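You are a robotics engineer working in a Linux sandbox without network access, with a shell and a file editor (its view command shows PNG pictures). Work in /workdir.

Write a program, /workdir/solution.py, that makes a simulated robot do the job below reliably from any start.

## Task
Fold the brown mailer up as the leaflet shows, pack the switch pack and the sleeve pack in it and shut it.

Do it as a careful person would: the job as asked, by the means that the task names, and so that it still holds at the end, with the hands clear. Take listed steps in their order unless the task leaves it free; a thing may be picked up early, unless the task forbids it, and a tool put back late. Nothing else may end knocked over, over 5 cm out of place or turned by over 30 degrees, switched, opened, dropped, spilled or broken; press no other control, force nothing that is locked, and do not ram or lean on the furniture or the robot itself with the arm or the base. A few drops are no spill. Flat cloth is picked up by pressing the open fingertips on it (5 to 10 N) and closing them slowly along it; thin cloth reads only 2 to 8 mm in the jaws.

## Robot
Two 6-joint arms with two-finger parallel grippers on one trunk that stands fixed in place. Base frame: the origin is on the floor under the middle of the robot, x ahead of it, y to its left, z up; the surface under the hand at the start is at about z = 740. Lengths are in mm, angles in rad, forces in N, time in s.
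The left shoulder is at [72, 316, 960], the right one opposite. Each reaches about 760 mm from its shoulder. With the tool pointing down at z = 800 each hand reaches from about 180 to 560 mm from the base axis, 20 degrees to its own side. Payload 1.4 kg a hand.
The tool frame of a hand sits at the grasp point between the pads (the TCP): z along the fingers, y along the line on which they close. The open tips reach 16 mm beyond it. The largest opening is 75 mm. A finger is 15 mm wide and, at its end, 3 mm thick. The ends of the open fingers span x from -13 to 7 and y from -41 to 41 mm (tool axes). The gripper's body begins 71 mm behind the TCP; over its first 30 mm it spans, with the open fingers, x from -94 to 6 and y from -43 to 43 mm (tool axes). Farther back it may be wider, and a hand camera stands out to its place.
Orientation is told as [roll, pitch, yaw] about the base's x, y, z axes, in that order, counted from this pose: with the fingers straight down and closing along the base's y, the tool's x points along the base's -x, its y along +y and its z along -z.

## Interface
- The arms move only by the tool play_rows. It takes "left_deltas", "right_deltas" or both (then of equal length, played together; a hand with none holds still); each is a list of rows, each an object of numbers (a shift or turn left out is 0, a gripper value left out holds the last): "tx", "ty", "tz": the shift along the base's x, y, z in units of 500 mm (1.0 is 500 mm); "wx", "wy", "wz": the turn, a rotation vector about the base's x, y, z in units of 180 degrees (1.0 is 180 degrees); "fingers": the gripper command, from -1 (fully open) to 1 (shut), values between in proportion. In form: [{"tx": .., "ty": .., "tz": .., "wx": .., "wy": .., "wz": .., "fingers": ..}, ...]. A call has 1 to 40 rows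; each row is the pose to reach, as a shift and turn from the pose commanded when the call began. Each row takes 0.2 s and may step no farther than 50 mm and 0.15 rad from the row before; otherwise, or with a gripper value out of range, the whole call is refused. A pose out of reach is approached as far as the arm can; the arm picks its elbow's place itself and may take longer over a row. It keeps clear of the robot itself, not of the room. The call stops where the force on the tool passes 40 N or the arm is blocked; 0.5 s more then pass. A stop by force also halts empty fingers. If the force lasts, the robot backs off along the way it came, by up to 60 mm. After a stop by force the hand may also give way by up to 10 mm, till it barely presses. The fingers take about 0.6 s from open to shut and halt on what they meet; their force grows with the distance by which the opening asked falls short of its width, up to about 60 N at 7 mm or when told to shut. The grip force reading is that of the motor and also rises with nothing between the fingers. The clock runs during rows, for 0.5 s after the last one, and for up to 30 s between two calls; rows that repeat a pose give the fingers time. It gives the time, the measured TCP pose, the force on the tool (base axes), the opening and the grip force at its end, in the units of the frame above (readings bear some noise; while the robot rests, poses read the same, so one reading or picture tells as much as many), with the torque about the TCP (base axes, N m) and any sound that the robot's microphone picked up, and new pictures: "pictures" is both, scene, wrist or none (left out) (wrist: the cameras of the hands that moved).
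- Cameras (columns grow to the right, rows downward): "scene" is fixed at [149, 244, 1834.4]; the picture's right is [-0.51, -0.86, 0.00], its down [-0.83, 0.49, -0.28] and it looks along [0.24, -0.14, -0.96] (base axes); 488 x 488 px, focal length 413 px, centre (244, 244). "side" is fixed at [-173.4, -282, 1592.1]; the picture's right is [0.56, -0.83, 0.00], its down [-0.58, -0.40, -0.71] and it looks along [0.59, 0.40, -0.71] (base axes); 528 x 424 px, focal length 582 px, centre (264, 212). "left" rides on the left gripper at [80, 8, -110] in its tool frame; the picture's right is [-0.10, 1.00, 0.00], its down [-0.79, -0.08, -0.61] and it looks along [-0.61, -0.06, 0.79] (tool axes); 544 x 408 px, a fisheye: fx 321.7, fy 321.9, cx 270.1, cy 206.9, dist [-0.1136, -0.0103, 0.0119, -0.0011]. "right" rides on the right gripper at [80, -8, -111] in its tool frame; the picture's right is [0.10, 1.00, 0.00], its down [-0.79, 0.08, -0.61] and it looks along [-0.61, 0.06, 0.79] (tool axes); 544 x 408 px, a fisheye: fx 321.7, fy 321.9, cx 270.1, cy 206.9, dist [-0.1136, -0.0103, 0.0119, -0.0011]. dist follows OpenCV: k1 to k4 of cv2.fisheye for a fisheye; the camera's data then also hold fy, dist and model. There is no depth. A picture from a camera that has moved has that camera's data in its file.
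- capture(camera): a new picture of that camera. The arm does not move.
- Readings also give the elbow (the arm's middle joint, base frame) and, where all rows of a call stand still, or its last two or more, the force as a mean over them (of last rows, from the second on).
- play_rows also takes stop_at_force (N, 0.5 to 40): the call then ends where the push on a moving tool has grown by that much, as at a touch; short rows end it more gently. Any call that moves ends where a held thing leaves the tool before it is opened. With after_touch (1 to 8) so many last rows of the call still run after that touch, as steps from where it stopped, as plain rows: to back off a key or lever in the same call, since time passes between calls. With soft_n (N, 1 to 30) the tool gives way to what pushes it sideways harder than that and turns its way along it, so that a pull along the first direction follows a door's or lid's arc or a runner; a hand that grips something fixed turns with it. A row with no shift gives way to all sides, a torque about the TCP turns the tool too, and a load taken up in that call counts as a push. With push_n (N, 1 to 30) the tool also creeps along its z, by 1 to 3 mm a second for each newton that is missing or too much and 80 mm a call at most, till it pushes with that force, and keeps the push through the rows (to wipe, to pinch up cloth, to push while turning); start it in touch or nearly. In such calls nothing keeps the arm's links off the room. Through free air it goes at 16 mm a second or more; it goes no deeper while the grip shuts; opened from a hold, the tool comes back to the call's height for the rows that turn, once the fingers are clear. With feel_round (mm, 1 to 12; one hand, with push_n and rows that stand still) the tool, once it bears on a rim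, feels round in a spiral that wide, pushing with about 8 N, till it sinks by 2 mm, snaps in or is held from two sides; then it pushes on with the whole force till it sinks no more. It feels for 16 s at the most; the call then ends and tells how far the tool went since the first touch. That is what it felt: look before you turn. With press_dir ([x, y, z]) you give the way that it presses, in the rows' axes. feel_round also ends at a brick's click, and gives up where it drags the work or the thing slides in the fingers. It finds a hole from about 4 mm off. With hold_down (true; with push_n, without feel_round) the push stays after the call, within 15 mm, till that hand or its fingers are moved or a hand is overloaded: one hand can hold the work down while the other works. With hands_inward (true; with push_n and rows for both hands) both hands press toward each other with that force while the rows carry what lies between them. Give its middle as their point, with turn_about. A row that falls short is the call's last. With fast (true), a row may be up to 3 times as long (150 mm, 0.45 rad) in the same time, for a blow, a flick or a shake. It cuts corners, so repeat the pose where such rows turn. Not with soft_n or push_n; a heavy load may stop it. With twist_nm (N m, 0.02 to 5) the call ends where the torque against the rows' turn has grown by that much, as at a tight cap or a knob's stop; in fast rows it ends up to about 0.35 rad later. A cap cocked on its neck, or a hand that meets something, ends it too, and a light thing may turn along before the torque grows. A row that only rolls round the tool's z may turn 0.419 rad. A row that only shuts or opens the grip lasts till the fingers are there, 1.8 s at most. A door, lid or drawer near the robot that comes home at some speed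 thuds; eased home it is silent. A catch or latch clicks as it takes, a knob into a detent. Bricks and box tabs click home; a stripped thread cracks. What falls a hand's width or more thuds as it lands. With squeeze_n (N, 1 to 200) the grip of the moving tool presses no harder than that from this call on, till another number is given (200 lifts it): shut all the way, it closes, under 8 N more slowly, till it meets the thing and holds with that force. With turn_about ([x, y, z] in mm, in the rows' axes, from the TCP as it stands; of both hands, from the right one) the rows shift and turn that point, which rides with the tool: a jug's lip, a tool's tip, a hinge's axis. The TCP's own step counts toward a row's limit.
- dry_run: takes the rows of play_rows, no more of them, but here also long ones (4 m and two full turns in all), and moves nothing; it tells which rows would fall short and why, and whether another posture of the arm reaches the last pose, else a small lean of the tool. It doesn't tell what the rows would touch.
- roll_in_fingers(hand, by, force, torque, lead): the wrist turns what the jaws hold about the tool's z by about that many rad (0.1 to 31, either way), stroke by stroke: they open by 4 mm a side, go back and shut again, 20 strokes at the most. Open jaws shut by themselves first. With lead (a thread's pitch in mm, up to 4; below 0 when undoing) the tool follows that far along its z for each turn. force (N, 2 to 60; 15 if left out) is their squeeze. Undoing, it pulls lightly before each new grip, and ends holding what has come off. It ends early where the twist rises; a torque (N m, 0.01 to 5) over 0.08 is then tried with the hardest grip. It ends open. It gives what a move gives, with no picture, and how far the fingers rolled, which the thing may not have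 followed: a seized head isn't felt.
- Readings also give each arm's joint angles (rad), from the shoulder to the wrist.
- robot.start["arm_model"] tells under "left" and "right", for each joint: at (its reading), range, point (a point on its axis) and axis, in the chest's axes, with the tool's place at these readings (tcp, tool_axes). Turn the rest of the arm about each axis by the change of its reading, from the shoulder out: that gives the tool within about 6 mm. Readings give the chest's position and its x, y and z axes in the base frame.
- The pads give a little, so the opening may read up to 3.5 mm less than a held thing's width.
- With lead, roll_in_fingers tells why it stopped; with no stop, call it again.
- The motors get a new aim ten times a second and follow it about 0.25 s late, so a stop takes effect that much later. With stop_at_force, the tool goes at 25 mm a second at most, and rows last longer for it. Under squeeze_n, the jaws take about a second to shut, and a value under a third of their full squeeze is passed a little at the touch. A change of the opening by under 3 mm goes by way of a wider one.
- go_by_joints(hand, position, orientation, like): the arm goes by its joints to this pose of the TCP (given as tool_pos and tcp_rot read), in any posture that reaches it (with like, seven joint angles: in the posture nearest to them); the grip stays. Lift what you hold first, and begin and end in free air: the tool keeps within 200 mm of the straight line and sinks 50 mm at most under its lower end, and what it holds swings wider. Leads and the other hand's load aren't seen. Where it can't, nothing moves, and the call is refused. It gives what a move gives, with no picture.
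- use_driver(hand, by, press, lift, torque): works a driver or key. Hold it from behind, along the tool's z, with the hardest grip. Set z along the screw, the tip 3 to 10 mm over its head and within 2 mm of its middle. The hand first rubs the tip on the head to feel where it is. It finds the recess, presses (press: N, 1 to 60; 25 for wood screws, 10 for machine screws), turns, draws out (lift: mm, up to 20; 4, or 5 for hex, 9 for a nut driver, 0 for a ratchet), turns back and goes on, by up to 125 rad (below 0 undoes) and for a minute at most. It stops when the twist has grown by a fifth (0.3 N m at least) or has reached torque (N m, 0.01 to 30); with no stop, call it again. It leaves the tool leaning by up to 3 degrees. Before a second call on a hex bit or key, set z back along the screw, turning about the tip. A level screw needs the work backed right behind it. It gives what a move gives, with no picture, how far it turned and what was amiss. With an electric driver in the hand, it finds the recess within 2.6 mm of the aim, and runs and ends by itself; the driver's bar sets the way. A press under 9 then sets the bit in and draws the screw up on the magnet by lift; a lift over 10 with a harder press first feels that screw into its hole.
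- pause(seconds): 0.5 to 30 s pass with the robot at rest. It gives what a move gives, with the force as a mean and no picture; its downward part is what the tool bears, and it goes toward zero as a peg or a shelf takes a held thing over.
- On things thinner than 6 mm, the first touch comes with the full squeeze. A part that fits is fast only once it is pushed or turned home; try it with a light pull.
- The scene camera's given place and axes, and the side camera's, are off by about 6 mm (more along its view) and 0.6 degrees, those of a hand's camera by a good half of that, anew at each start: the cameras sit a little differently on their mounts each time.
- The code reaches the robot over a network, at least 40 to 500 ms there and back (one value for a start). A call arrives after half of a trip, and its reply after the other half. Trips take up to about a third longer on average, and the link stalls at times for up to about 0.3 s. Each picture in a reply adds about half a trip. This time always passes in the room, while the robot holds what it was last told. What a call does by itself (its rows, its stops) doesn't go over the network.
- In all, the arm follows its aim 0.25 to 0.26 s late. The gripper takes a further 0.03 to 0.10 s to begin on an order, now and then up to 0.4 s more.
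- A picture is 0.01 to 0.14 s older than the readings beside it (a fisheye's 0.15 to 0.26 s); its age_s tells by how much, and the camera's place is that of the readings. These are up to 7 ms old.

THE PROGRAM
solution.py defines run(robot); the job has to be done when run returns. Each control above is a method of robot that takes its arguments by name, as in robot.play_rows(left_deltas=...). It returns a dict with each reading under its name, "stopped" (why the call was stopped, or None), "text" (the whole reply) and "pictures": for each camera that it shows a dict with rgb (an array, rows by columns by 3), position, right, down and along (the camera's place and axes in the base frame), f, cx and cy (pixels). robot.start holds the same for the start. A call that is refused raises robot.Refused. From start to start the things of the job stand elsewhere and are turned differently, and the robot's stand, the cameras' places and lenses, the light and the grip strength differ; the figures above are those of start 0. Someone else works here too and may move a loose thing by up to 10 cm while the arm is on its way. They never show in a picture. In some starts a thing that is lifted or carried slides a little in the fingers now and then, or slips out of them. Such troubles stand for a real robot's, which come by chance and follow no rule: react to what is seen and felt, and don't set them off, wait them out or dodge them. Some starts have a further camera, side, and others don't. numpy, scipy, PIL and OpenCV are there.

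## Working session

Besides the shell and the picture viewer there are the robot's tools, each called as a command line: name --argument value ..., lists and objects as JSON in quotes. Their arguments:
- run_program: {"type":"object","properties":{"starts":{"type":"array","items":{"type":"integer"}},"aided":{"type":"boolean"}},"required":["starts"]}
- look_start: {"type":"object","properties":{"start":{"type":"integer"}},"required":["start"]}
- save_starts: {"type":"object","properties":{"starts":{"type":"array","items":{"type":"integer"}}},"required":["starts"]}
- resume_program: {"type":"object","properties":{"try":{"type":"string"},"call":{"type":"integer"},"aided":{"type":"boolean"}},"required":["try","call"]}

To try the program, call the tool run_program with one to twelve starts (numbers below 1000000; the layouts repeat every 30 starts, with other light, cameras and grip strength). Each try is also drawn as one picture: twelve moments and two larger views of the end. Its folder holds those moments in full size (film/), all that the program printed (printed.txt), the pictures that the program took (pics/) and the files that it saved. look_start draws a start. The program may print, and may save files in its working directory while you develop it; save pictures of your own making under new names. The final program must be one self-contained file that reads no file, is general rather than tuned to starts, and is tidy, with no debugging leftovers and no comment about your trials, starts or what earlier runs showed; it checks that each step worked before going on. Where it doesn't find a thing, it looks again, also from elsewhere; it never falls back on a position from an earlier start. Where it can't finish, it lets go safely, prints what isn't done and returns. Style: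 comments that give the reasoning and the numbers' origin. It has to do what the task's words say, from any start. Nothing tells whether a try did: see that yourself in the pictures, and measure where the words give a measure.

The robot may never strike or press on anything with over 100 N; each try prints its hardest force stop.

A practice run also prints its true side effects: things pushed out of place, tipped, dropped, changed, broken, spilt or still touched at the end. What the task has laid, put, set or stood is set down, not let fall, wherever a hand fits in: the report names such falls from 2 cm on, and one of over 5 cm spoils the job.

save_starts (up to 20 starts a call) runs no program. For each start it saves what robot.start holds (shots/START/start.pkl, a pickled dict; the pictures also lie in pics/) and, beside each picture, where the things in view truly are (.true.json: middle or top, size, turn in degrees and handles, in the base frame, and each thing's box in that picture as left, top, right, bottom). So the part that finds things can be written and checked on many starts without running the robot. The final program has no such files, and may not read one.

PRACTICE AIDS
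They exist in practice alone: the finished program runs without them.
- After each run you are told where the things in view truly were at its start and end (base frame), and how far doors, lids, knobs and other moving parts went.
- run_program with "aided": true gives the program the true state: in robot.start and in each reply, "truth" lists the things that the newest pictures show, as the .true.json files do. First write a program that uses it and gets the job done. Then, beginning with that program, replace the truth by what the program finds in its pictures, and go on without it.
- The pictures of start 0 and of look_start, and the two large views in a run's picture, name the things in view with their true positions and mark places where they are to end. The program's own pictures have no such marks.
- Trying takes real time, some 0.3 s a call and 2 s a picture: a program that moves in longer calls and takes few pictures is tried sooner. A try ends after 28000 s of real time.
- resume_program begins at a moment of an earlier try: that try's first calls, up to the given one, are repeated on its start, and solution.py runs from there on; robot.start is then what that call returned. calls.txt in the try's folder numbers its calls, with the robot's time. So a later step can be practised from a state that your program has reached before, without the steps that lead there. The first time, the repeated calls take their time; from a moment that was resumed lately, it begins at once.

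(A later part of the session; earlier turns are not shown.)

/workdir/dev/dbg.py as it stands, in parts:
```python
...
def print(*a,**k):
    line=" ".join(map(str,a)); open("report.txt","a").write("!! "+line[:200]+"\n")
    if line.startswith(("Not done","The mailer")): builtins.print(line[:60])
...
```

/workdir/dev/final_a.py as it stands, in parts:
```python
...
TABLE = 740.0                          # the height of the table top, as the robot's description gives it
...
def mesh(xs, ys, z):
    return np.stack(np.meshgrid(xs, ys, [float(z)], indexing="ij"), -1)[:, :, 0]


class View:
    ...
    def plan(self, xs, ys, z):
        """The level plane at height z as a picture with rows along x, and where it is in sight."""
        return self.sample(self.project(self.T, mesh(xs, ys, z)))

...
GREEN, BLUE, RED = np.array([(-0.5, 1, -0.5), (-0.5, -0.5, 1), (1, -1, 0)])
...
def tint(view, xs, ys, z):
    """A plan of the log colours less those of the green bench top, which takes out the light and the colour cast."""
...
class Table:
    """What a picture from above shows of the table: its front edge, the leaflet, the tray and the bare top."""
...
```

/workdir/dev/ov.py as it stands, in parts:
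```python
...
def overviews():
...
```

```bash
cd /workdir; cat src/e_bench.py; cat dev/ov.py dev/ck.py dev/ed.py
```

```text
def bench_at(x, y, heading):
    return pose(turn(Z, heading), (x, y, TABLE))


def poses_of(arm, stops):
    stops = [stop if isinstance(stop, dict) else {"to": stop} for stop in stops]
    return [(arm, stop["to"], stop.get("force", np.zeros(3))) for stop in stops if "to" in stop]


class Bench(Rig):
    """Seeing, holding and shifting the mailer. Most poses are given in the bench frame, which goes with the
    mailer: its origin is on the table under the middle of the floor, x points to the lid and y to the left.
    A place of the mailer is that frame's x, y and heading."""
    table = None
    measured = 0    # how many arms are calibrated
    unsure = ()     # the creases that the move under way may leave at any angle
    latched = ""    # the sides, L and R, whose tabs are home

    def bench(self):
        return bench_at(*self.place())

    def place(self):
        return np.array([self.world["x"], self.world["y"], wrap(self.world["yaw"] + 90)])

    def put(self, point, R, at=TIP):
        return self.bench() @ hand_at(point, R, at)

    def along(self, *vector):
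        return self.bench()[:3, :3] @ np.array(vector, float)

    # Seeing

    def track(self):
        """Look from above whether the mailer has been shifted, and follow it if so."""
        w, view = self.world, self.view("scene")
        score, x, y, yaw = find_mailer(view, w, 140, w["yaw"] + np.arange(-48, 49, 3))
        shifted_ = score > find_mailer(view, w, 4, [w["yaw"]])[0] + 0.05
        if shifted_:
            w.expect(x=(x, 6), y=(y, 6), yaw=(yaw, 3))
        if w.spread("yaw") > 2.5:
            w.fit([view])
        return shifted_

    def see(self, moved=1.0, doubt=(), cameras=HANDS, **beliefs):
        """Bring the mailer's place and creases up to date. It may have moved by so many mm; the beliefs say
        what the last move should have left, and the creases in doubt may be at any angle."""
        w = self.world
        held_fast = [part + tag for tag in self.latched for part in ("fear", "bear", "outer", "top", "inner")]
        w.loosen(moved, **{name: 2.5 for name, F in w.panels().items() if name != "floor" and name not in held_fast
                           and w.spread(name) < 5 and apply(F, OUTLINES[name])[:, 2].max() > TABLE + 10})
        w.expect(**beliefs)
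        # A shift seen from above may also be a flap that stands otherwise than believed, so both places are tried.
        priors = [w.saved()]
        if moved > 5 or w.spread("yaw") > 3.5:
            self.track()
            priors.append(w.saved())
        views, results = [self.view(name) for name in cameras], []
        for prior in priors:
            w.restore(prior)
            results.append((self.explain(views, doubt), w.saved(), prior))
        share, fitted, prior = max(results, key=lambda result: result[0])
        w.restore(fitted if share > 0.35 else prior)
        if share <= 0.35:
            raise Trouble("the mailer does not look as it should")
        return share

    def explain(self, views, doubt):
        """Fit the model to these pictures, trying all shapes of the flaps in doubt."""
        w, before = self.world, self.world.saved()
        share = w.fit(views)
        for name in doubt:
            names, angles = SHAPES.get(name, ([name], np.arange(-24, 125, 4.0)[:, None]))
            angles = np.r_[[[w[n] for n in names]], angles]
            scores = w.scan(views, names, angles, self.table)
            # Each degree from the belief has to be paid for with 3 mm2; an ear that stands out gives 600 and more.
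            scores[1:] -= 60 + 3 * abs(angles[1:] - angles[0]).max(1)
            if scores.argmax():
                w.restore(before)
                w.expect(**{n: (angle, 8) for n, angle in zip(names, angles[scores.argmax()])})
                before = w.saved()
                share = w.fit(views)
        return share

    def watch(self, *arms, opening=75, level=False):
        """Free hands go to where their cameras look into the mailer from their side, or level across its top."""
        x, y, height, yaw, lean = (-15, 150, 32, 88, 40) if level else (-25, 180, 170, 75, 26)
        for arm in arms:
            self.release(arm)
            *middle, heading = self.place()
            self.travel(arm, bench_at(*middle, np.clip(heading, -12, 12))
                        @ hand_at((x, arm.sign * y, height), aim(-arm.sign * yaw, lean)), opening)

    def rest(self, *arms):
        for arm in arms:
            self.release(arm)
            self.travel(arm, hand_at((290, arm.sign * 410, 920), aim(arm.sign * 15, 15)), 75)

    # Taking hold and letting go

    def approach(self, arm, task, target, opening, back=(0, 0, -50)):
        """Bring the hand to `back` (tool axes) short of target(). Unless the other hand holds the mailer,
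        someone may shift it meanwhile, and then the hand follows it."""
        self.release(arm)
        for _ in range(3):
            self.travel(arm, target() @ pose(None, back), opening)
            if self.other(arm).task or not self.track():
                break
            self.see(3)
        arm.task, arm.way_out = task, (opening, back)

    def release(self, *arms):
        """Take the force off, open the jaws and draw back the way the hand came."""
        for arm in arms:
            if arm.task:
                (opening, back), arm.task = arm.way_out, None
                ways = [arm.goal @ pose(None, back), shifted(arm.goal, 40 * Z), arm.goal]
                self.move(arm, {}, dict(open=opening, rows=1 + 2 * (abs(opening - arm.opening) > 3)),
                          max(ways, key=lambda T: min(arm.room(T), -0.03)), speed=70, squeeze_n=200)

    def pinch(self, arm, least=0.6):
        """Shut the jaws on card. One thickness reads 1 to 3 mm, since the pads give."""
        self.move(arm, dict(open=0, rows=5))
        if not least < arm.opening < least + 6:
            raise Trouble(f"the {arm.hand} hand's jaws read {arm.opening} mm on the {arm.task}")

    def press_pose(self, point, R, opening):
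        return self.put(point, R, low_corner(R, opening))

    def flap_pose(self, arm):
        return max((self.press_pose((0, arm.sign * 163, 3), aim(-arm.sign * yaw, 35), 75) for yaw in (90, 70, 50, 30)),
                   key=lambda T: min(arm.room(T), 0.3))

    def hold_flap(self, arm):
        """Pin the blank by the flat side flap, with both fingertips so that it can't turn."""
        if arm.task != "side flap":
            self.approach(arm, "side flap", lambda: self.flap_pose(arm), 75, (0, 0, -32))
            self.move(arm, self.flap_pose(arm), dict(force=-18 * Z), speed=40)

    def front_pose(self, arm, angle=None):
        w = self.world
        fold = w.panels(front=w["front"] if angle is None else angle)["front"] @ inv(w.panels(front=90)["front"])
        return fold @ self.put((-56.5, arm.sign * 38, 30), aim(-arm.sign * 90, 42))

    def hold_front(self, arm, angle):
        """Pinch the front wall from above, set it to this angle and press it down."""
        if arm.task != "front wall":
            self.approach(arm, "front wall", lambda: self.front_pose(arm), 30, (0, 0, -60))
            self.move(arm, self.front_pose(arm), speed=50)
            self.pinch(arm)
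        self.move(arm, dict(to=self.front_pose(arm, angle), force=-9 * Z, rows=4))
        self.world.expect(front=(angle, 4))

    def side_pose(self, arm):
        return self.put((-18, arm.sign * 90, 30), aim(0, 37))

    def side_hold(self, arm):
        return [(arm, self.side_pose(arm), -10 * Z)]

    def hold_side(self, arm, force=8):
        """Pinch the finished side wall (10 mm thick) from above and press it down."""
        if arm.task != "side wall":
            self.approach(arm, "side wall", lambda: self.side_pose(arm), 32, (-26, 0, -51))
            self.move(arm, self.side_pose(arm), speed=60)
            self.pinch(arm, 6)
        self.move(arm, dict(force=-force * Z))

    # Shifting the mailer

    def crowding(self, card):
        """A function of the bench frame: what these points of the mailer would lack of 12 mm from other things."""
        card = apply(inv(self.bench()), card[::2])
        tree = cKDTree(np.concatenate([[(0, 0, 0)], *(p for name, p in self.things.items() if name != "leaflet")]))

        def lack(G):
            points = apply(G, card)
            gaps = self.table.leaflet_gap(points), tree.query(points, distance_upper_bound=12)[0].min()
            return sum(max(0, 12 - gap) for gap in gaps) + max(0, self.table.edge + 75 - G[0, 3])
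        return lack

    def bring(self, wish, poses, shapes=(), by=None):
        """The wrists turn little, so each step wants the mailer in a place of its own. Find the place nearest to
        the wish where these hand poses have room, and the mailer too, also in the shapes that it will take;
        then shift it there: with one hand on a finished side wall, else by dragging."""
        B, things = self.bench(), np.concatenate([[(0, 0, 0)], *self.things.values()])
        crowding = self.crowding(np.concatenate([self.card(), *shapes]))

        def lack(place, most=np.inf):
            G = bench_at(*place)
            total = 6 * crowding(G)
            for arm, T, force in poses:
                if total < most:
                    T = G @ inv(B) @ T
                    room, free = arm.room(T), arm.clearance(T, {30}, things, 0)
                    if room > -1 and force.any():
                        free = min(free, mount_gap(chain(arm.hand, arm.command(T, force))))
                    total += 600 * max(0, 0.06 - room) + 4 * max(0, 10 - free)
            return total
        steps = np.array(list(itertools.product(range(-100, 41, 10), range(-60, 61, 15), range(-12, 13, 3))))
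        distances, least, goal = np.linalg.norm(steps * (0.4, 0.5, 2), axis=1), np.inf, None
        for k in distances.argsort():
            if distances[k] >= least:
                break
            cost = distances[k] + lack(wish + steps[k], least - distances[k])
            if cost < least:
                least, goal = cost, wish + steps[k]
        for k in range(16):
            off = goal - self.place()
            if np.hypot(*off[:2]) < 22 and abs(wrap(off[2])) < 5 and lack(self.place()) <= lack(goal) + 20 + 10 * k:
                return
            self.slide(by, goal) if by else self.drag(goal)
        raise Trouble("the mailer can't be brought to where the hands reach it")

    def slide(self, arm, goal):
        """Shift the box by its side wall, with the other hand out of the way of the lid."""
        other = self.other(arm)
        if other.task or abs(wrap(goal[2] - self.place()[2])) > 15:
            self.rest(other)
        self.hold_side(arm, 1)
        B = self.bench()
        self.move(arm, *[dict(to=between(B, bench_at(*goal), s) @ inv(B) @ arm.goal, force=-Z)
                         for s in np.linspace(0, 1, 7)[1:]], dict(force=-8 * Z))
        self.world.expect(x=(goal[0], 6), y=(goal[1], 6), yaw=(goal[2] - 90, 3))
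        self.see(cameras=("scene", arm.hand))

    def next_place(self, goal):
        """Where one stroke is to take the blank: up to 25 degrees and 45 mm on, clear of the other things."""
        now, crowding = self.place(), self.crowding(self.card())

        def middle(place):      # of the whole blank, which turns in the least room about this point
            return apply(bench_at(*place), 44 * X)[:2]
        ahead, turning, options = middle(goal) - middle(now), wrap(goal[2] - now[2]), []
        for share, dx, dy in itertools.product((1, 0.5, 0), (0, -8, -20, -40, -70), (0, -20, 20, -50, 50)):
            step = ahead / max(1, np.linalg.norm(ahead) / 45) + (dx, dy)
            step /= max(1, np.linalg.norm(step) / 45)
            part = share * np.clip(turning, -25, 25)
            place = np.r_[middle(now) + step - middle((0, 0, now[2] + part)), now[2] + part]
            options.append((np.linalg.norm(ahead - step) / 2 + 3 * abs(turning - part)
                            + 3 * sum(crowding(bench_at(*p)) for p in (place, (now + place) / 2)), tuple(place)))
        return min(options)[1]

    def strokes(self, arm, place):
        """Where this hand can press on flat card, best first, and how far it then goes to take the blank to that place.
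        Card grips the table as well as it grips the finger, so it follows by only 0.6 of the stroke."""
        g, F, D, card = arm.sign, self.world.panels(), bench_at(*place) @ inv(self.bench()), self.card()
        raised = card[card[:, 2] > TABLE + 10]
        standing, later = (np.concatenate([[(0, 0, 0)], p, *self.things.values()]) for p in (raised, apply(D, raised)))
        spots = [apply(F[NAMES[panel_at(np.array([s * u, v]))]], (s * u, v, HALF)) for s in (1, -1)
                 for u, v in ((178, 0), (125, 0), (25, 240), (90, 185), (90, -85), (40, 0))]
        for p in sorted(spots, key=lambda p: -g * (p + apply(D, p))[1]):
            way = (apply(D, p) - p) / 0.6
            start = p + Z - way * min(0.2, 20 / (np.linalg.norm(way) + 1))
            bearing = deg(np.arctan2(p[1] - 300 * g, p[0] - 60))
            if p[2] < TABLE + 7 and min(start[0], start[0] + way[0]) > self.table.edge + 20:
                for R in (aim(-g * 60, 20, g * 10), aim(bearing, 30), aim(bearing, 50), aim(-g * 80, 5, g * 10)):
                    T = hand_at(start, R)
                    if all(arm.room(P) > 0.08 and arm.clearance(P, {0}, near, 0) > 8
                           for P, near in ((T, standing), (shifted(T, 22 * Z), standing), (shifted(T, way), later),
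                                           (shifted(T, way) @ pose(None, -60 * Z), later))):
                        yield T, way

    def pair_of_strokes(self, place):
        """The best strokes of the two hands with which the arms stay 5 cm apart."""
        L, R = self.left, self.right

        def apart(left, right):
            a, b = (crust([*apply(T, hand_solids(0)), *arm_solids(chain(arm.hand, arm.posture(T)))])
                    for arm, T in ((L, left), (R, right)))
            return left[1, 3] > right[1, 3] and cKDTree(a).query(b, distance_upper_bound=50)[0].min() > 50
        pairs = itertools.product(*(enumerate(self.strokes(arm, place)) for arm in (L, R)))
        for (_, a), (_, b) in sorted(pairs, key=lambda pair: pair[0][0] + pair[1][0]):
            if apart(a[0], b[0]) and apart(shifted(*a), shifted(*b)):
                return {L: a, R: b}
        raise Trouble("the hands reach no flat part of the blank")

    def drag(self, goal):
        """One stroke with a shut fingertip of each hand."""
        arms = self.left, self.right
        self.release(*arms)
        place = self.next_place(goal)
        strokes = self.pair_of_strokes(place)
        for arm in sorted(arms, key=lambda arm: -np.linalg.norm(self.other(arm).tip() - strokes[arm][0][:3, 3])):
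            self.travel(arm, shifted(strokes[arm][0], 22 * Z), 0)
        if self.track():
            return
        plans = {}
        for arm, (T, way) in strokes.items():
            force = 3.3 * way / (np.linalg.norm(way) + 1) - 5 * Z     # friction is about 0.7
            plans[arm] = arm.line(dict(to=T, speed=35), dict(force=-5 * Z), dict(force=force),
                                  dict(to=shifted(T, way), force=force, rows=10), dict(force=force, rows=2),
                                  dict(force=-3 * Z, rows=2), dict(to=shifted(T, way) @ pose(None, -60 * Z), speed=150))
            arm.task, arm.way_out = "blank", (0, (0, 0, -40))
        self.play(plans)
        self.left.task = self.right.task = None
        self.see(x=(place[0], 12), y=(place[1], 12), yaw=(place[2] - 90, 5))
from ck import *
def overviews():
    seen=set()
    for f in sorted(glob.glob('/workdir/runs/0[7-9]*/ck_s3.pkl')+glob.glob('/workdir/runs/1*/ck_s3.pkl'))[::-1]:
        k=int(f.split('start')[1].split('/')[0].split('_')[0])
        if k in seen: continue
        seen.add(k); d=pickle.load(open(f,'rb'))
        if not d['overview']: continue
        v=View.__new__(View); v.__dict__.update(d['overview'][0]); w=World(); w.__dict__.update(d['world']); yield k,v,w
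from q import *
import pickle
def load(run,k):
    d=pickle.load(open('/workdir/runs/%s/ck_s%d.pkl'%(run,k),'rb'))
    s=Folder.__new__(Folder); s.things={}; s.__dict__.update(d["st"]); s.world=World(); s.world.__dict__.update(d["world"]); s.arms={}
    for h in HANDS:
        a=Arm.__new__(Arm); a.__dict__.update(d["arms"][h]); a.world=s.world; s.arms[h]=a
    s.table=Table.__new__(Table); s.table.__dict__.update(s.tab); s.left,s.right=s.arms.values(); return s
def gap(T,op,pts):
    E=hand_planes(op); p=apply(inv(T),pts); d=(E[...,:3]@p.T+E[...,3:]).max(1).min(1); return "%s%d=%.0f"%(PART[d.argmin()],d.argmin()%5,d.min())
def sub(f,*pairs):
    f='/workdir/'+(f if '/' in f else 'src/'+f); s=open(f).read()
    for a,b in zip(pairs[::2],pairs[1::2]):
        assert s.count(a)==1,(f,a,s.count(a)); s=s.replace(a,b)
    open(f,'w').write(s)
def cut(f,a,b,new):
    f='/workdir/'+(f if '/' in f else 'src/'+f); s=open(f).read(); i=s.index(a); j=s.index(b,i+1) if b else len(s); open(f,'w').write(s[:i]+new+s[j:])
```

```bash
cd /workdir/dev; cat q.py; python3 - <<'E'
from ov import *
import numpy as np
rows=[]
for k,v,w in overviews():
    t=Table(v)
    light,seen=tint(v,t.xs,t.ys,TABLE); light=cv2.blur(light,(3,3)); red=light@RED
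    out=[]
    for th in (0.65,0.55,0.5,0.45):
        blobs=ndimage.label(ndimage.binary_opening(ndimage.binary_fill_holes(red>th),np.ones((5,5))))[0]
        m=(blobs>0)&(blobs==np.bincount(blobs[blobs>0],minlength=1).argmax())
        if m.sum():
            P=mesh(t.xs,t.ys,TABLE)[m][:,:2].astype(np.float32); r=cv2.minAreaRect(P); out.append("%4d,%4d %3dx%3d"%(r[0][0],r[0][1],max(r[1]),min(r[1])))
        else: out.append("       none      ")
    print(k," | ".join(out))
E
```

```text
"""offline queries: from q import *"""
import glob,os; os.environ["OPENBLAS_NUM_THREADS"]="1"
for _f in sorted(glob.glob('/workdir/src/*.py')): exec(open(_f).read())
from scipy.spatial import ConvexHull
np.set_printoptions(precision=2,suppress=True,linewidth=200)
B=pose(None,(415,0,TABLE))
def setB(x,y=0,yaw=0): B[:]=pose(turn(Z,yaw),(x,y,TABLE))
def P(x,y,h,yaw=0,lean=0,spin=0,at=TIP): return B@grip_pose(np.array([x,y,h],float),yaw,lean,spin,np.array(at,float))
_g=np.stack(np.meshgrid(np.arange(-224,224,2.),np.arange(-118,284,2.)),-1).reshape(-1,2); _l=panel_at(_g)
def card(**ang):
    for k in list(ang):
        if k+"L" in NAMES: ang.setdefault(k+"L",ang[k]); ang.setdefault(k+"R",ang[k])
    return frames(B@pose(turn(Z,-90),(0,0,HALF)),ang)
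def sdist(solids,pts):
    return np.array([(pts@(e:=ConvexHull(s).equations)[:,:3].T+e[:,3]).max(1).min() for s in solids])
PART=["f+"]*5+["f-"]*5+["body","wrist","stalk","cam","upper","fore","w1","w2"]
def solids(hand,T,op):
    q=joints_for(hand,T); return list(apply(T,hand_solids(op)))+([] if q is None else arm_solids(chain(hand,q)))
def rm(hand,T):
    q=joints_for(hand,T)
    return -9 if q is None else round(float(min((q-LIMITS[:,0]).min(),(LIMITS[:,1]-q).min())),2)
def _pts(S): return np.concatenate([(s[:,None,None]*t[:,None]+s[None,:,None]*(1-t[:,None])).reshape(-1,3) for s in S for t in [np.linspace(0,.5,6)]])
def clr(hand,T,op=0,lim=15,**ang):
    S=solids(hand,T,op); F=card(**ang); out=["room %s"%rm(hand,T)]
    for i,n in enumerate(NAMES):
        d=sdist(S,apply(F[n],np.c_[_g[_l==i],np.zeros((_l==i).sum())]))-HALF
        if d.min()<lim: out.append("%s:%s%d=%.0f"%(n,PART[d.argmin()],d.argmin()%5,d.min()))
    z=np.array([s[:,2].min()-TABLE for s in S]); z[[0,5]]=99
    if z.min()<lim: out.append("table:%s=%.0f"%(PART[z.argmin()],z.min()))
    p=_pts(S[:14]+S[16:]); d=np.maximum(p[:,0]-160,np.maximum(830-p[:,2],p[:,2]-900)).min()
    if d<40: out.append("slab=%.0f"%d)
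    return " ".join(out)
def hh(TL,opL,TR,opR):
    a,b=solids("left",TL,opL),solids("right",TR,opR); d,e=sdist(a,_pts(b)),sdist(b,_pts(a))
    return "%s/%s %.0f"%(PART[d.argmin()],PART[e.argmin()],min(d.min(),e.min()))
def draw(hands,out='/workdir/dev/a.png',sc=1.0,**ang):
    ims=[]; F=card(**ang)
    for A,o in (([[0,-1,0],[-1,0,0]],(250,200)),([[0,-1,0],[0,0,-1]],(250,330)),([[1,0,0],[0,0,-1]],(220,330))):
        im=np.full((int(360*sc),int(500*sc),3),255,np.uint8); pr=lambda p:((apply(inv(B),p)@np.array(A).T+o)*sc).astype(np.int32)
        for n in NAMES: cv2.polylines(im,[pr(apply(F[n],[(*p,0) for p in PANELS[n][3]]))],True,(30,90,160),1,cv2.LINE_AA)
        for h,T,op in hands:
            for s in solids(h,T,op): cv2.polylines(im,[cv2.convexHull(pr(s))],True,(200,60,0) if h=="left" else (0,140,0),1,cv2.LINE_AA)
        ims.append(im)
    cv2.imwrite(out,np.hstack(ims))
# fast clearance: card points against the hand's solids in the tool frame
_g5=np.stack(np.meshgrid(np.arange(-224,224,6.),np.arange(-118,284,6.)),-1).reshape(-1,2); _l5=panel_at(_g5)
PT={n:np.r_[np.c_[_g5[_l5==i],np.zeros((_l5==i).sum())],RIM_AT[RIM_PANEL==i]] for i,n in enumerate(NAMES)}
import functools
@functools.lru_cache(None)
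def _planes(op):
    out=[]
    for s in hand_solids(op):
        e=np.unique(ConvexHull(s).equations.round(4),axis=0); out.append(np.r_[e,np.repeat(e[:1],10-len(e),0)])
    return np.array(out)
_ARM=[(2,(-40,280),(-40,40),(20,100)),(3,(-32,105),(-33,33),(-32,94)),(4,(-32,70),(-32,32),(-32,40))]
def fast(hand,T,op,F,skip=()):
    """room(rad), card clearance, table clearance, slab clearance"""
    q=joints_for(hand,T)
    if q is None: return -9,-99,-99,-99,""
    room=min((q-LIMITS[:,0]).min(),(LIMITS[:,1]-q).min()); E=_planes(op); Ti=inv(T); best=(99,""); links=chain(hand,q)
    for n in NAMES:
        W=apply(F[n],PT[n]); p=apply(Ti,W)
        k=(abs(p[:,1])<80)&(p[:,2]<40)&(abs(p[:,0])<135)
        if k.any():
            d=(np.einsum("spj,nj->spn",E[:,:,:3],p[k])+E[:,:,3:]).max(1).min(1)-HALF
            if n in skip: d[[0,1,5,6]]=99
            best=min(best,(d.min(),n+":"+PART[d.argmin()]+str(d.argmin()%5)))
        if W[:,2].max()>TABLE+70:
            for j,*b in _ARM:
                b=np.array(b); p=apply(inv(links[j]),W); best=min(best,(np.maximum(b[:,0]-p,p-b[:,1]).max(1).min(),n+":arm%d"%j))
    S=np.array(list(apply(T,hand_solids(op)))+arm_solids(links)[2:])
    z=S[:,:,2].min(1)-TABLE; z[[0,5]]=99
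    p=_pts(S[10:]); sl=np.maximum(p[:,0]-160,np.maximum(830-p[:,2],p[:,2]-900)).min()
    return room,best[0],z.min(),sl,best[1]
def tw(wall,a,e,phi,flip=1,u=100,r=26,out=0,off=0,side="L",**ang):
    g=1 if wall=="back" else -1; ear=("bear" if g>0 else "fear")+side; sg=1 if side=="L" else -1
    F=card(**{**ang,wall:a,ear:e})
    z=np.array([sg*np.cos(rad(phi)),-g*np.sin(rad(phi)),0]); O=np.c_[np.cross(Z,z),Z,z]
    if O[1,0]*g*flip>0: O=O*[-1,-1,1]
    return pose(None,F[wall][:3,:3]@(-out*z+off*Z))@F[ear]@pose(O,np.array([-sg*u,g*(56.5+r),0])-O@TIP),F,(ear,wall)
_W=World()
def mkarm(hand):
    a=Arm.__new__(Arm); a.hand=hand; a.world=_W; return a
def other(hand,T,op): return np.unique((crust(solids(hand,T,op))/8).round(),axis=0)*8
def best(hand,samples,op,grid,oth=None,n=3,at=TIP):
    """samples: (world point, frames, skip)"""
    out=[]; A=mkarm(hand)
    for g in grid:
        w=(99,"")
        for k,(p,F,skip) in enumerate(samples):
            T=pose(None,p)@pose(B[:3,:3])@grip_pose(np.zeros(3),*g,at=np.array(at,float))
            if rm(hand,T)<0.15: w=(-99,"room"); break
            r=fast(hand,T,op,F,skip); w=min(w,(r[1],r[4]+"@%d"%k),(r[2],"table"),(r[3]-10,"slab"),(r[0]*100-10,"room"))
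            if oth is not None: w=min(w,(A.clearance(T,[op],oth)-15,"arm@%d"%k))
            if w[0]<-10: break
        out.append((round(w[0]),g,w[1]))
    return sorted(out,reverse=True)[:n]
import itertools
def grid(*a): return list(itertools.product(*a))
def grip_pose(point,yaw=0.,lean=0.,spin=0.,at=TIP): return hand_at(point,aim(yaw,lean,spin),at)
90  415,-488 351x112 |  415,-487 360x115 |  415,-487 361x119 |  414,-487 361x121
110  497,-562 357x119 |  499,-561 362x123 |  499,-561 362x125 |  497,-561 367x127
109  517,-597 355x115 |  517,-597 354x114 |  517,-597 354x114 |  517,-594 364x119
108  435,-592 190x105 |  437,-590 198x107 |  442,-589 204x109 |  440,-590 210x110
107  545,-525 120x 60 |  545,-525 140x 70 |  542,-525 145x 70 |  542,-527 145x 75
106  510,-542 350x115 |  510,-540 360x120 |  510,-540 360x120 |  510,-542 360x125
105  412,-451 355x 98 |  410,-445 360x110 |  409,-445 359x109 |  412,-445 364x109
104  472,-542 355x105 |  473,-540 365x110 |  472,-537 368x111 |  472,-542 365x115
103  372,-522 125x 55 |  377,-522 145x 65 |  380,-522 150x 65 |  377,-525 155x 70
102  412,-440 354x109 |  412,-439 357x115 |  414,-439 362x117 |  412,-440 365x120
101        none       |        none       |        none       |        none      
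100  460,-595 350x100 |  460,-597 360x105 |  460,-597 360x105 |  457,-595 365x110
125        none       |        none       |        none       |        none      
119  460,-510 350x 40 |  460,-510 360x 40 |  460,-510 360x 40 |  460,-512 360x 45
86  525,-602 219x104 |  527,-599 244x109 |  527,-602 244x114 |  525,-602 250x115
85  545,-475  90x 50 |  542,-472 105x 55 |  540,-472 109x 54 |  540,-475 109x 59
84  470,-465  79x 49 |  472,-467  95x 55 |  472,-467  95x 55 |  472,-465 105x 60
83  512,-544 344x109 |  512,-545 355x110 |  512,-547 355x115 |  509,-544 359x119
82        none       |        none       |        none       |        none      
81  457,-587 164x 94 |  460,-587 180x105 |  462,-587 185x105 |  462,-587 185x105
80  562,-565 218x116 |  562,-564 224x119 |  560,-565 230x120 |  557,-563 238x120
79  572,-595 255x100 |  572,-597 265x105 |  567,-594 274x109 |  567,-595 275x110
78  372,-550  25x 20 |  377,-550  35x 20 |  377,-547  35x 25 |  392,-550  75x 30
77  499,-544 349x109 |  500,-542 360x115 |  500,-542 360x115 |  502,-542 364x114
76        none       |        none       |        none       |        none      
75        none       |        none       |        none       |        none      
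91  522,-445 354x109 |  525,-445 360x110 |  522,-442 365x115 |  522,-442 364x114
74  567,-530 155x 80 |  567,-530 165x 90 |  562,-532 175x 95 |  562,-532 175x 95
72  394,-442 319x114 |  398,-441 336x118 |  400,-440 342x119 |  400,-440 343x121
70  462,-605 355x120 |  465,-605 360x120 |  462,-607 365x125 |  462,-605 365x130
69        none       |        none       |        none       |        none      
68  504,-654 349x109 |  502,-652 355x115 |  505,-652 360x115 |  504,-654 359x119
67  417,-572  75x 65 |  400,-552 360x115 |  400,-552 360x115 |  400,-552 360x115
66  478,-592 205x103 |  479,-592 229x104 |  479,-594 229x109 |  481,-592 240x113
65  482,-597 195x115 |  480,-595 200x120 |  480,-595 210x120 |  477,-595 215x120
64  442,-637 265x105 |  445,-637 270x105 |  445,-640 270x110 |  447,-637 285x115
62  492,-550 355x110 |  495,-550 360x110 |  494,-547 359x114 |  497,-550 365x120
60  497,-490 205x100 |  494,-492 219x104 |  495,-489 219x109 |  495,-490 220x110
59  464,-547 349x114 |  465,-545 360x120 |  465,-547 360x122 |  464,-547 359x124
58  462,-505 355x110 |  462,-502 364x114 |  462,-502 364x114 |  462,-502 364x114
56  412,-570 155x 40 |  415,-570 170x 50 |  427,-570 195x 50 |  437,-572 215x 55
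55  449,-499 349x109 |  450,-502 360x115 |  450,-500 360x120 |  449,-499 359x119
51  557,-594 354x109 |  560,-592 360x115 |  557,-592 364x114 |  557,-594 364x119
50  530,-570 300x100 |  519,-559 319x119 |  514,-558 332x121 |  516,-558 336x122
49  517,-595 355x110 |  517,-595 355x110 |  515,-592 360x115 |  517,-595 365x120
47  510,-542 350x105 |  510,-545 360x110 |  510,-542 360x115 |  509,-542 359x114
45  417,-452 354x114 |  415,-450 360x120 |  414,-450 359x119 |  414,-452 359x124
43  480,-547 310x105 |  477,-547 324x114 |  477,-547 324x114 |  475,-547 330x115
41  455,-550 350x110 |  454,-547 359x114 |  455,-550 360x120 |  454,-549 359x119
33  517,-494 356x114 |  515,-492 360x115 |  517,-495 365x120 |  517,-495 365x120
57  510,-597 360x105 |  509,-597 359x104 |  507,-597 364x114 |  507,-597 364x114
54  517,-492 355x105 |  517,-492 365x115 |  517,-492 365x115 |  517,-490 365x120
53  517,-547 354x114 |  515,-547 360x115 |  514,-547 359x114 |  517,-544 364x119
52        none       |        none       |        none       |        none      
44  557,-522 175x 65 |  560,-522 179x 74 |  560,-522 179x 74 |  557,-522 185x 75
40  457,-600 355x110 |  455,-597 360x115 |  454,-599 359x119 |  455,-600 360x120
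48  547,-590 275x110 |  550,-590 280x120 |  547,-590 285x120 |  547,-590 285x120
46  502,-543 355x108 |  504,-542 359x114 |  504,-542 359x114 |  502,-539 364x119
39  384,-552 229x104 |  389,-549 239x109 |  387,-549 244x109 |  389,-549 249x109
37  412,-542 354x104 |  410,-542 360x105 |  410,-542 361x111 |  412,-542 365x115
36        none       |        none       |        none       |        none      
34  480,-645 350x110 |  479,-644 359x119 |  480,-645 360x120 |  479,-644 359x119
32  445,-545 240x110 |  450,-547 260x115 |  452,-547 265x115 |  452,-545 265x120
8  512,-655 355x110 |  512,-652 354x114 |  512,-655 365x120 |  512,-655 365x120
61  522,-450 355x110 |  524,-447 359x114 |  524,-450 359x119 |  522,-450 365x120
42  413,-438 356x112 |  412,-438 358x117 |  410,-438 361x121 |  412,-438 367x121
35  432,-587 295x115 |  432,-590 305x120 |  432,-590 305x120 |  427,-587 314x124
19  670,-600  50x 40 |  580,-584 229x 79 |  577,-584 234x 79 |  565,-581 262x 80
0  422,-502 354x114 |  424,-501 361x121 |  422,-501 365x123 |  422,-502 364x124
3  517,-497 355x115 |  515,-495 360x120 |  515,-495 360x120 |  517,-494 364x119
```

```bash
cd /workdir; cat src/f_setup.py src/g_packs.py
```

```text
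class Setup(Bench):
    """Finding the things, and measuring the arms against the flat blank."""

    def stand_back(self, *arms):
        """The arms fold up and swing outwards as far as is safe, where they hide least from the scene camera."""
        for arm in arms:
            self.release(arm)
            poses = [pose(turn(Z, arm.sign * yaw), (60, arm.sign * 300, 975)) @ hand_at(195 * X, aim(0, 8))
                     for yaw in range(80, 0, -10)]
            points = self.obstacles(arm)
            self.travel(arm, max(poses, key=lambda T: min(arm.clearance(T, {75}, points), 20)), 75)

    def note_table(self, view):
        """Furniture may stand beyond the table's ends, so the arms stay within 5 cm of them."""
        self.table = Table(view)
        self.things = {"leaflet": self.table.leaflet, "tray": self.table.tray}
        for arm, end in zip((self.right, self.left), self.table.ends):
            arm.bound = max(arm.bound, min(abs(end), 620) + 50)

    def survey(self):
        w = self.world
        w.expect(x=(430, 15), y=(30, 15))       # only the middle of the search, which covers all that the arms reach
        self.note_table(self.view("scene"))
        self.stand_back(self.left, self.right)
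        for camera in self.fixed:
            view = self.view(camera)
            score, x, y, yaw = find_mailer(view, w, 300, np.arange(-180, 180, 3.0))
            if score > 0.5:
                w.expect(x=(x, 15), y=(y, 15), yaw=(yaw, 4))
                w.fit([view])
                self.overview = [view]
                return self.note_things()
        raise Trouble("the flat mailer is not to be seen")

    def note_things(self):
        """Read the table and the packs from the survey's picture, with the camera's place as it is now known."""
        view = self.overview[0]
        view.T = self.world.camera(view)
        self.note_table(view)
        self.packs = {}
        for name in PACKS:
            self.note_pack(name, find_pack(view, name, (450, 0), 620))

    def note_pack(self, name, T):
        self.packs[name] = T
        self.things.pop(name, None)
        if T is not None:
            half = PACKS[name][0] / 2
            self.things[name] = apply(T, lattice(-half, half, 10))

    def seat_camera(self, arm, view):
        """Find how the hand's camera sits on its mount from where it sees the two open fingertips."""
        mount = self.given_mount[arm.hand]
        tips = finger_tips(view, mount, 75)
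        if tips is None:
            return False
        model = [(5, s * 38.5, 15.5) for s in (1, -1)]
        fit = optimize.least_squares(lambda d: (view.project(mount @ pose(None, d), model) - tips).ravel(), np.zeros(3))
        if abs(fit.fun).max() > 2 or abs(fit.x).max() > 16:
            return False
        self.world.mount[arm.hand] = mount @ pose(None, fit.x)
        return True

    def viewpoint(self, arm, back, height, yaw, lean, spin):
        """A pose over the middle of the blank, leaning more or standing farther back where it must."""
        g, middle, points = arm.sign, apply(self.bench(), 45 * X), self.obstacles(arm)
        away = middle - (60, 300 * g, TABLE)
        bearing = deg(np.arctan2(away[1], away[0]))
        poses = [hand_at(middle - (back + farther) * unit(away) + height * Z,
                         aim(bearing + g * yaw, lean + more, g * spin))
                 for farther in (0, 25, -25, 50, -50, 80, -80, 120) for more in range(0, 31, 6)]
        return next((T for T in poses if arm.room(T) > 0.2 and arm.clearance(T, {75}, points) > 35), arm.goal)

    def calibrate(self, arm):
        """The joints read up to 4 degrees wrong, which is some 3 cm at the fingers. The blank's outline is known,
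        so pictures of it from six postures give these errors, to about half a millimetre at the fingers."""
        w, seated, good = self.world, False, 0
        postures = ((-20, 90, 0, 25, 0), (0, 60, -50, 40, 30), (30, 70, 0, 10, 70), (-40, 60, 0, 45, 0),
                    (20, 60, 45, 35, -50), (60, 50, 0, 0, -75))
        for posture in postures * 2:
            self.travel(arm, self.viewpoint(arm, *posture), 0 if seated else 75)
            self.track()
            view, before = self.view(arm.hand), w.saved()
            seated = seated or self.seat_camera(arm, view)
            if seated and w.fit([view], rounds=12) > 0.7:
                good += 1
            else:
                w.restore(before)
            arm.goal = arm.now()
            if good == len(postures):
                self.measured += 1
                self.note_things()
                return self.rest(arm)
        raise Trouble(f"the {arm.hand} hand's camera does not make out the blank")


class Packer(Setup):
    """Handling the two packs."""

    def locate(self, name):
        """Find a pack on the table: from above, then with the arms out of the way, then with the hands' cameras."""
        def search(camera):
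            self.note_pack(name, find_pack(self.view(camera), name, (450, 0), 620))
            return self.packs[name] is not None
        if search("scene"):
            return
        self.stand_back(self.left, self.right)
        if search("scene"):
            return
        for arm in self.arms.values():
            self.travel(arm, hand_at((330, arm.sign * 400, 960), aim(arm.sign * 15, 5)), 75)
            if search(arm.hand):
                return
        raise Trouble(f"the {name} is not to be seen")

    def grasps(self, arm, name, P, plain=False):
        """The tool poses, best first, that take a pack at P across its width with the tips 4 mm over the table.
        Only a plain one, upright at the middle, fits into the box."""
        height = PACKS[name][0][2]
        card = self.card()
        points = np.concatenate([[(0, 0, 0)], card[card[:, 2] > TABLE + 6],
                                 *(p for other, p in self.things.items() if other != name)])
        kinds = sorted(itertools.product((8, 0, 20, 30, 40, -12, -25), (0, 9, -9), (0, -30, 30)),
                       key=lambda k: abs(k[0] - 8) + 2 * abs(k[1]) + abs(k[2]) / 2)
        for lean, tilt, along in kinds[:2] if plain else kinds:
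            grip = hand_at((along, 0, 4 + abs(tilt) / 2 - height / 2), turn(X, tilt) @ aim(0, lean))
            for T in sorted((P @ pose(turn(Z, flip)) @ grip for flip in (0, 180)), key=lambda T: -arm.room(T)):
                if min(arm.room(T), arm.room(shifted(T, 45 * Z))) > 0.07 and arm.clearance(T, {75}, points, 0) > 4:
                    yield T

    def grasp(self, arm, name, plain=False):
        return next(self.grasps(arm, name, self.packs[name], plain), None)

    def carrier(self, name):
        """The arm on the pack's side."""
        if self.packs[name] is None:
            self.locate(name)
        return self.left if self.packs[name][1, 3] > self.world["y"] else self.right

    def pick(self, arm, name, plain=False):
        """Hover over the pack till its own camera sees it where it was thought to be, then take it and lift it."""
        size = PACKS[name][0]
        self.release(arm)
        for _ in range(5):
            believed, T = self.packs[name], self.grasp(arm, name, plain)
            if T is None:
                raise Trouble(f"the {arm.hand} hand can't take the {name} as it lies")
            self.travel(arm, shifted(T, 45 * Z), 75)
            self.wait(0.8)      # the picture is older than its readings, so a far-stretched arm must have come to rest
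            seen = find_pack(self.view(arm.hand), name, believed[:3, 3], 30, believed[2, 3] - size[2] / 2)
            if seen is None:
                self.locate(name)
                continue
            self.note_pack(name, seen)
            if np.linalg.norm(seen[:3, 3] - believed[:3, 3]) < 12 and abs(seen[:3, 0] @ believed[:3, 0]) > 0.98:
                break
        else:
            raise Trouble(f"the {name} is not where it seems to be")
        T = seen @ pose(turn(Z, 180 * (seen[:3, 0] @ believed[:3, 0] < 0))) @ inv(believed) @ T
        arm.task, arm.way_out = name, (75, T[2, :3] * 45)
        self.move(arm, shifted(T, 24 * Z), speed=60)
        self.settle(arm, within=3)
        self.move(arm, T, speed=50)
        # 15 N holds a pack many times over and doesn't crush it.
        self.move(arm, dict(open=0, rows=6), squeeze_n=15)
        self.check_grip(arm, name)
        self.note_pack(name, None)
        arm.load = inv(T) @ seen, size / 2
        self.move(arm, shifted(T, 25 * Z))

    @staticmethod
    def check_grip(arm, name):
        if abs(arm.opening - PACKS[name][0][1]) > 6:
            raise Trouble(f"the {name} is not in the {arm.hand} hand")

    def set_down(self, arm, name, T, out):
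        """Lower the pack till it bears on something, open only a little, and rise by `out`."""
        self.move(arm, shifted(T, 12 * Z))
        self.settle(arm, within=2)
        self.move(arm, T, dict(force=-2 * Z), speed=40)
        self.check_grip(arm, name)
        arm.load, arm.way_out = None, (PACKS[name][0][1] + 8, T[:3, :3].T @ out)
        self.move(arm, dict(open=arm.way_out[0], force=-Z, rows=3), squeeze_n=200)
        self.release(arm)

    def in_the_way(self, name, P):
        """By how much a pack at P is nearer than 315 mm to where the mailer is folded: the side flaps reach
        223 mm, and the fingers work beyond them."""
        middle = min(400, self.table.near / self.table.back[0] - 290), 10
        half = PACKS[name][0] / 2
        return 315 - np.linalg.norm(apply(P, lattice(-half, half, 30))[:, :2] - middle, axis=1).min()

    def parking(self, arm, name):
        """The tool pose that lays the carried pack aside, on the bare table, where a plain grasp can take it."""
        (seat, half), table = arm.load, self.table
        tree, here = cKDTree(np.concatenate([self.card(), *self.things.values()])), arm.goal @ seat
        places = [pose(turn(Z, yaw), (x, arm.sign * y, TABLE + half[2])) for x in np.arange(table.edge + 60, 560, 25)
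                  for y in range(280, 480, 15) for yaw in range(0, 360, 20)]
        unseen = cKDTree(np.r_[[(0, 0, 0)], table.unseen])

        def cost(P):    # out of the way and in the scene camera's sight, with little carrying and turning
            return (4 * max(0, self.in_the_way(name, P) + 35) + 2 * max(0, 70 - unseen.query(P[:3, 3])[0])
                    + np.linalg.norm(P[:3, 3] - here[:3, 3]) / 4 - 20 * P[:3, 0] @ here[:3, 0])
        for P in sorted(places, key=cost):
            points = apply(P, lattice(-half, half, 30))
            if (points[:, 0].min() > table.edge + 25 and table.ends[0] + 25 < points[:, 1].min()
                    and points[:, 1].max() < table.ends[1] - 25 and tree.query(points)[0].min() > 30
                    and min(arm.room(shifted(P, h * Z) @ inv(seat)) for h in (0, 45)) > 0.1
                    and arm.clearance(shifted(P, 9 * Z) @ inv(seat), {75}, tree.data, 0) > 4
                    and any(arm.room(T) > 0.2 for T in self.grasps(arm, name, P, True))):
                return P @ inv(seat)
        return shifted(arm.goal, -25 * Z)

    def lay_aside(self, name):
        """Move a pack that lies in the way of the folding, or where no plain grasp can take it."""
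        arm = self.carrier(name)
        if self.grasp(arm, name, True) is not None and (self.latched or self.in_the_way(name, self.packs[name]) < 0):
            return
        if self.latched and self.grasp(arm, name) is None:      # it lies too close by the box, so that makes way
            holder = self.left if arm is self.right and "L" in self.latched else self.right
            away = 70 * unit(self.place()[:2] - self.packs[name][:2, 3])
            self.bring(np.r_[self.place()[:2] + away, 0], self.side_hold(holder), by=holder)
            self.rest(holder)
            self.locate(name)
        try:
            self.pick(arm, name)
            T, seat = self.parking(arm, name), arm.load[0]
            self.travel(arm, shifted(T, 25 * Z))
            self.set_down(arm, name, T, 45 * Z)
        finally:
            arm.load = None
        self.note_pack(name, T @ seat)
        self.rest(arm)

    def mind_packs(self):
        """Look from above whether someone has shifted a pack that is waiting, and keep it out of the way."""
        waiting = {name: P for name, P in self.packs.items() if P is not None}
        view = self.view("scene") if waiting else None
        for name, P in waiting.items():
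            seen = find_pack(view, name, P[:3, 3], 130)
            if seen is not None and np.linalg.norm(seen[:3, 3] - P[:3, 3]) > 35:
                self.note_pack(name, seen)
                self.lay_aside(name)

    def box_pose(self, arm, level):
        """The tool pose that has a pack in the middle of the box: the pack in the hand, else one in a plain grasp."""
        T = self.put((-1, 0, level + 5), aim(-arm.sign * 90, 8))
        if arm.load is None:
            return T
        seat, half = arm.load
        return max((self.bench() @ pose(turn(Z, yaw), (-1, 0, level + 1 + half[2])) @ inv(seat) for yaw in (90, -90)),
                   key=lambda U: U[:3, 0] @ T[:3, 0])

    def find_packed(self, name, level, *cameras):
        """The pack's pose, if one of these cameras sees it lying within the box's walls."""
        half, B = PACKS[name][0] / 2, self.bench()
        for camera in cameras:
            P = find_pack(self.view(camera), name, B[:3, 3], 45, TABLE + level)
            if P is not None and (abs(apply(inv(B) @ P, lattice(-half, half))[:, :2]) < (60, 88)).all():
                return P
        return None

    def carry_in(self, name, level):
        """The box is turned by 45 degrees towards the carrying arm, so that the wrist clears the open lid. The pack
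        goes round the wing, just so high that the hand's camera passes over the lid, and stays over the table."""
        self.lay_aside(name)
        arm, back = self.carrier(name), np.clip(self.table.edge - 210, 20, 85)
        holder, above = self.other(arm), (88 - level) * Z
        self.bring((400 + back, arm.sign * 0.66 * back, arm.sign * 45), self.side_hold(holder)
                   + poses_of(arm, [shifted(self.box_pose(arm, level), k * above) for k in (0, 1)]), by=holder)
        self.rest(holder)
        self.watch(arm)
        self.see(3, cameras=("scene", arm.hand))
        self.pick(arm, name, True)
        for x, y, height in ((80, 215, 125), (10, 205, 125), (-10, 150, 88)):
            T = shifted(self.box_pose(arm, height), self.along(x, arm.sign * y, 0))
            if arm.room(T) > 0.03 and arm.clearance(T, {50}, self.obstacles(arm)) > 8:
                self.travel(arm, T)
                self.check_grip(arm, name)
        for _ in range(3):
            self.travel(arm, shifted(self.box_pose(arm, level), above + self.along(-10, 0, 0)))
            if not self.track():
                break
        self.check_grip(arm, name)
        return arm

    def pack(self, name, level):
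        """Lay a pack into the middle of the box, on this level. One that has slipped from the fingers into the box
        is set straight too, if the fingers fit in beside it."""
        inside = None
        if self.packs[name] is None:
            self.stand_back(self.left, self.right)
            inside = self.find_packed(name, level, "scene")
        try:
            if inside is None:
                arm = self.carry_in(name, level)
            else:
                arm = self.left if self.place()[2] > 0 else self.right
                if next(self.grasps(arm, name, inside, True), None) is None:
                    return
                self.note_pack(name, inside)
                self.pick(arm, name, True)
            self.set_down(arm, name, self.box_pose(arm, level), (88 - level) * Z + self.along(-8, 0, 0))
        finally:
            self.left.load = self.right.load = None
            if inside is not None:
                self.note_pack(name, None)
        if self.find_packed(name, level, arm.hand, "scene") is None:
            raise Trouble(f"the {name} is not to be seen in the box")
        self.watch(arm)
        self.see(3, cameras=("scene", arm.hand))
```

```bash
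cd /workdir/dev; python3 - <<'E'
from ov import *
ims=[]
for k,v,w in overviews():
    if k in (105,107,103,101,119,85,84,78,67,56,19,44):
        t=Table(v)
        col,seen=v.plan(t.xs,t.ys,TABLE)
        im=np.ascontiguousarray(col[::-1,::-1][40:].astype(np.uint8))
        cv2.putText(im,str(k),(5,15),0,0.5,(255,255,0),1)
        ims.append(im)
cv2.imwrite('a.png',cv2.resize(np.vstack([np.hstack(ims[i:i+3]) for i in range(0,12,3)]),None,fx=1.5,fy=1.5)[...,::-1])
E
```

```text
(no output)
```

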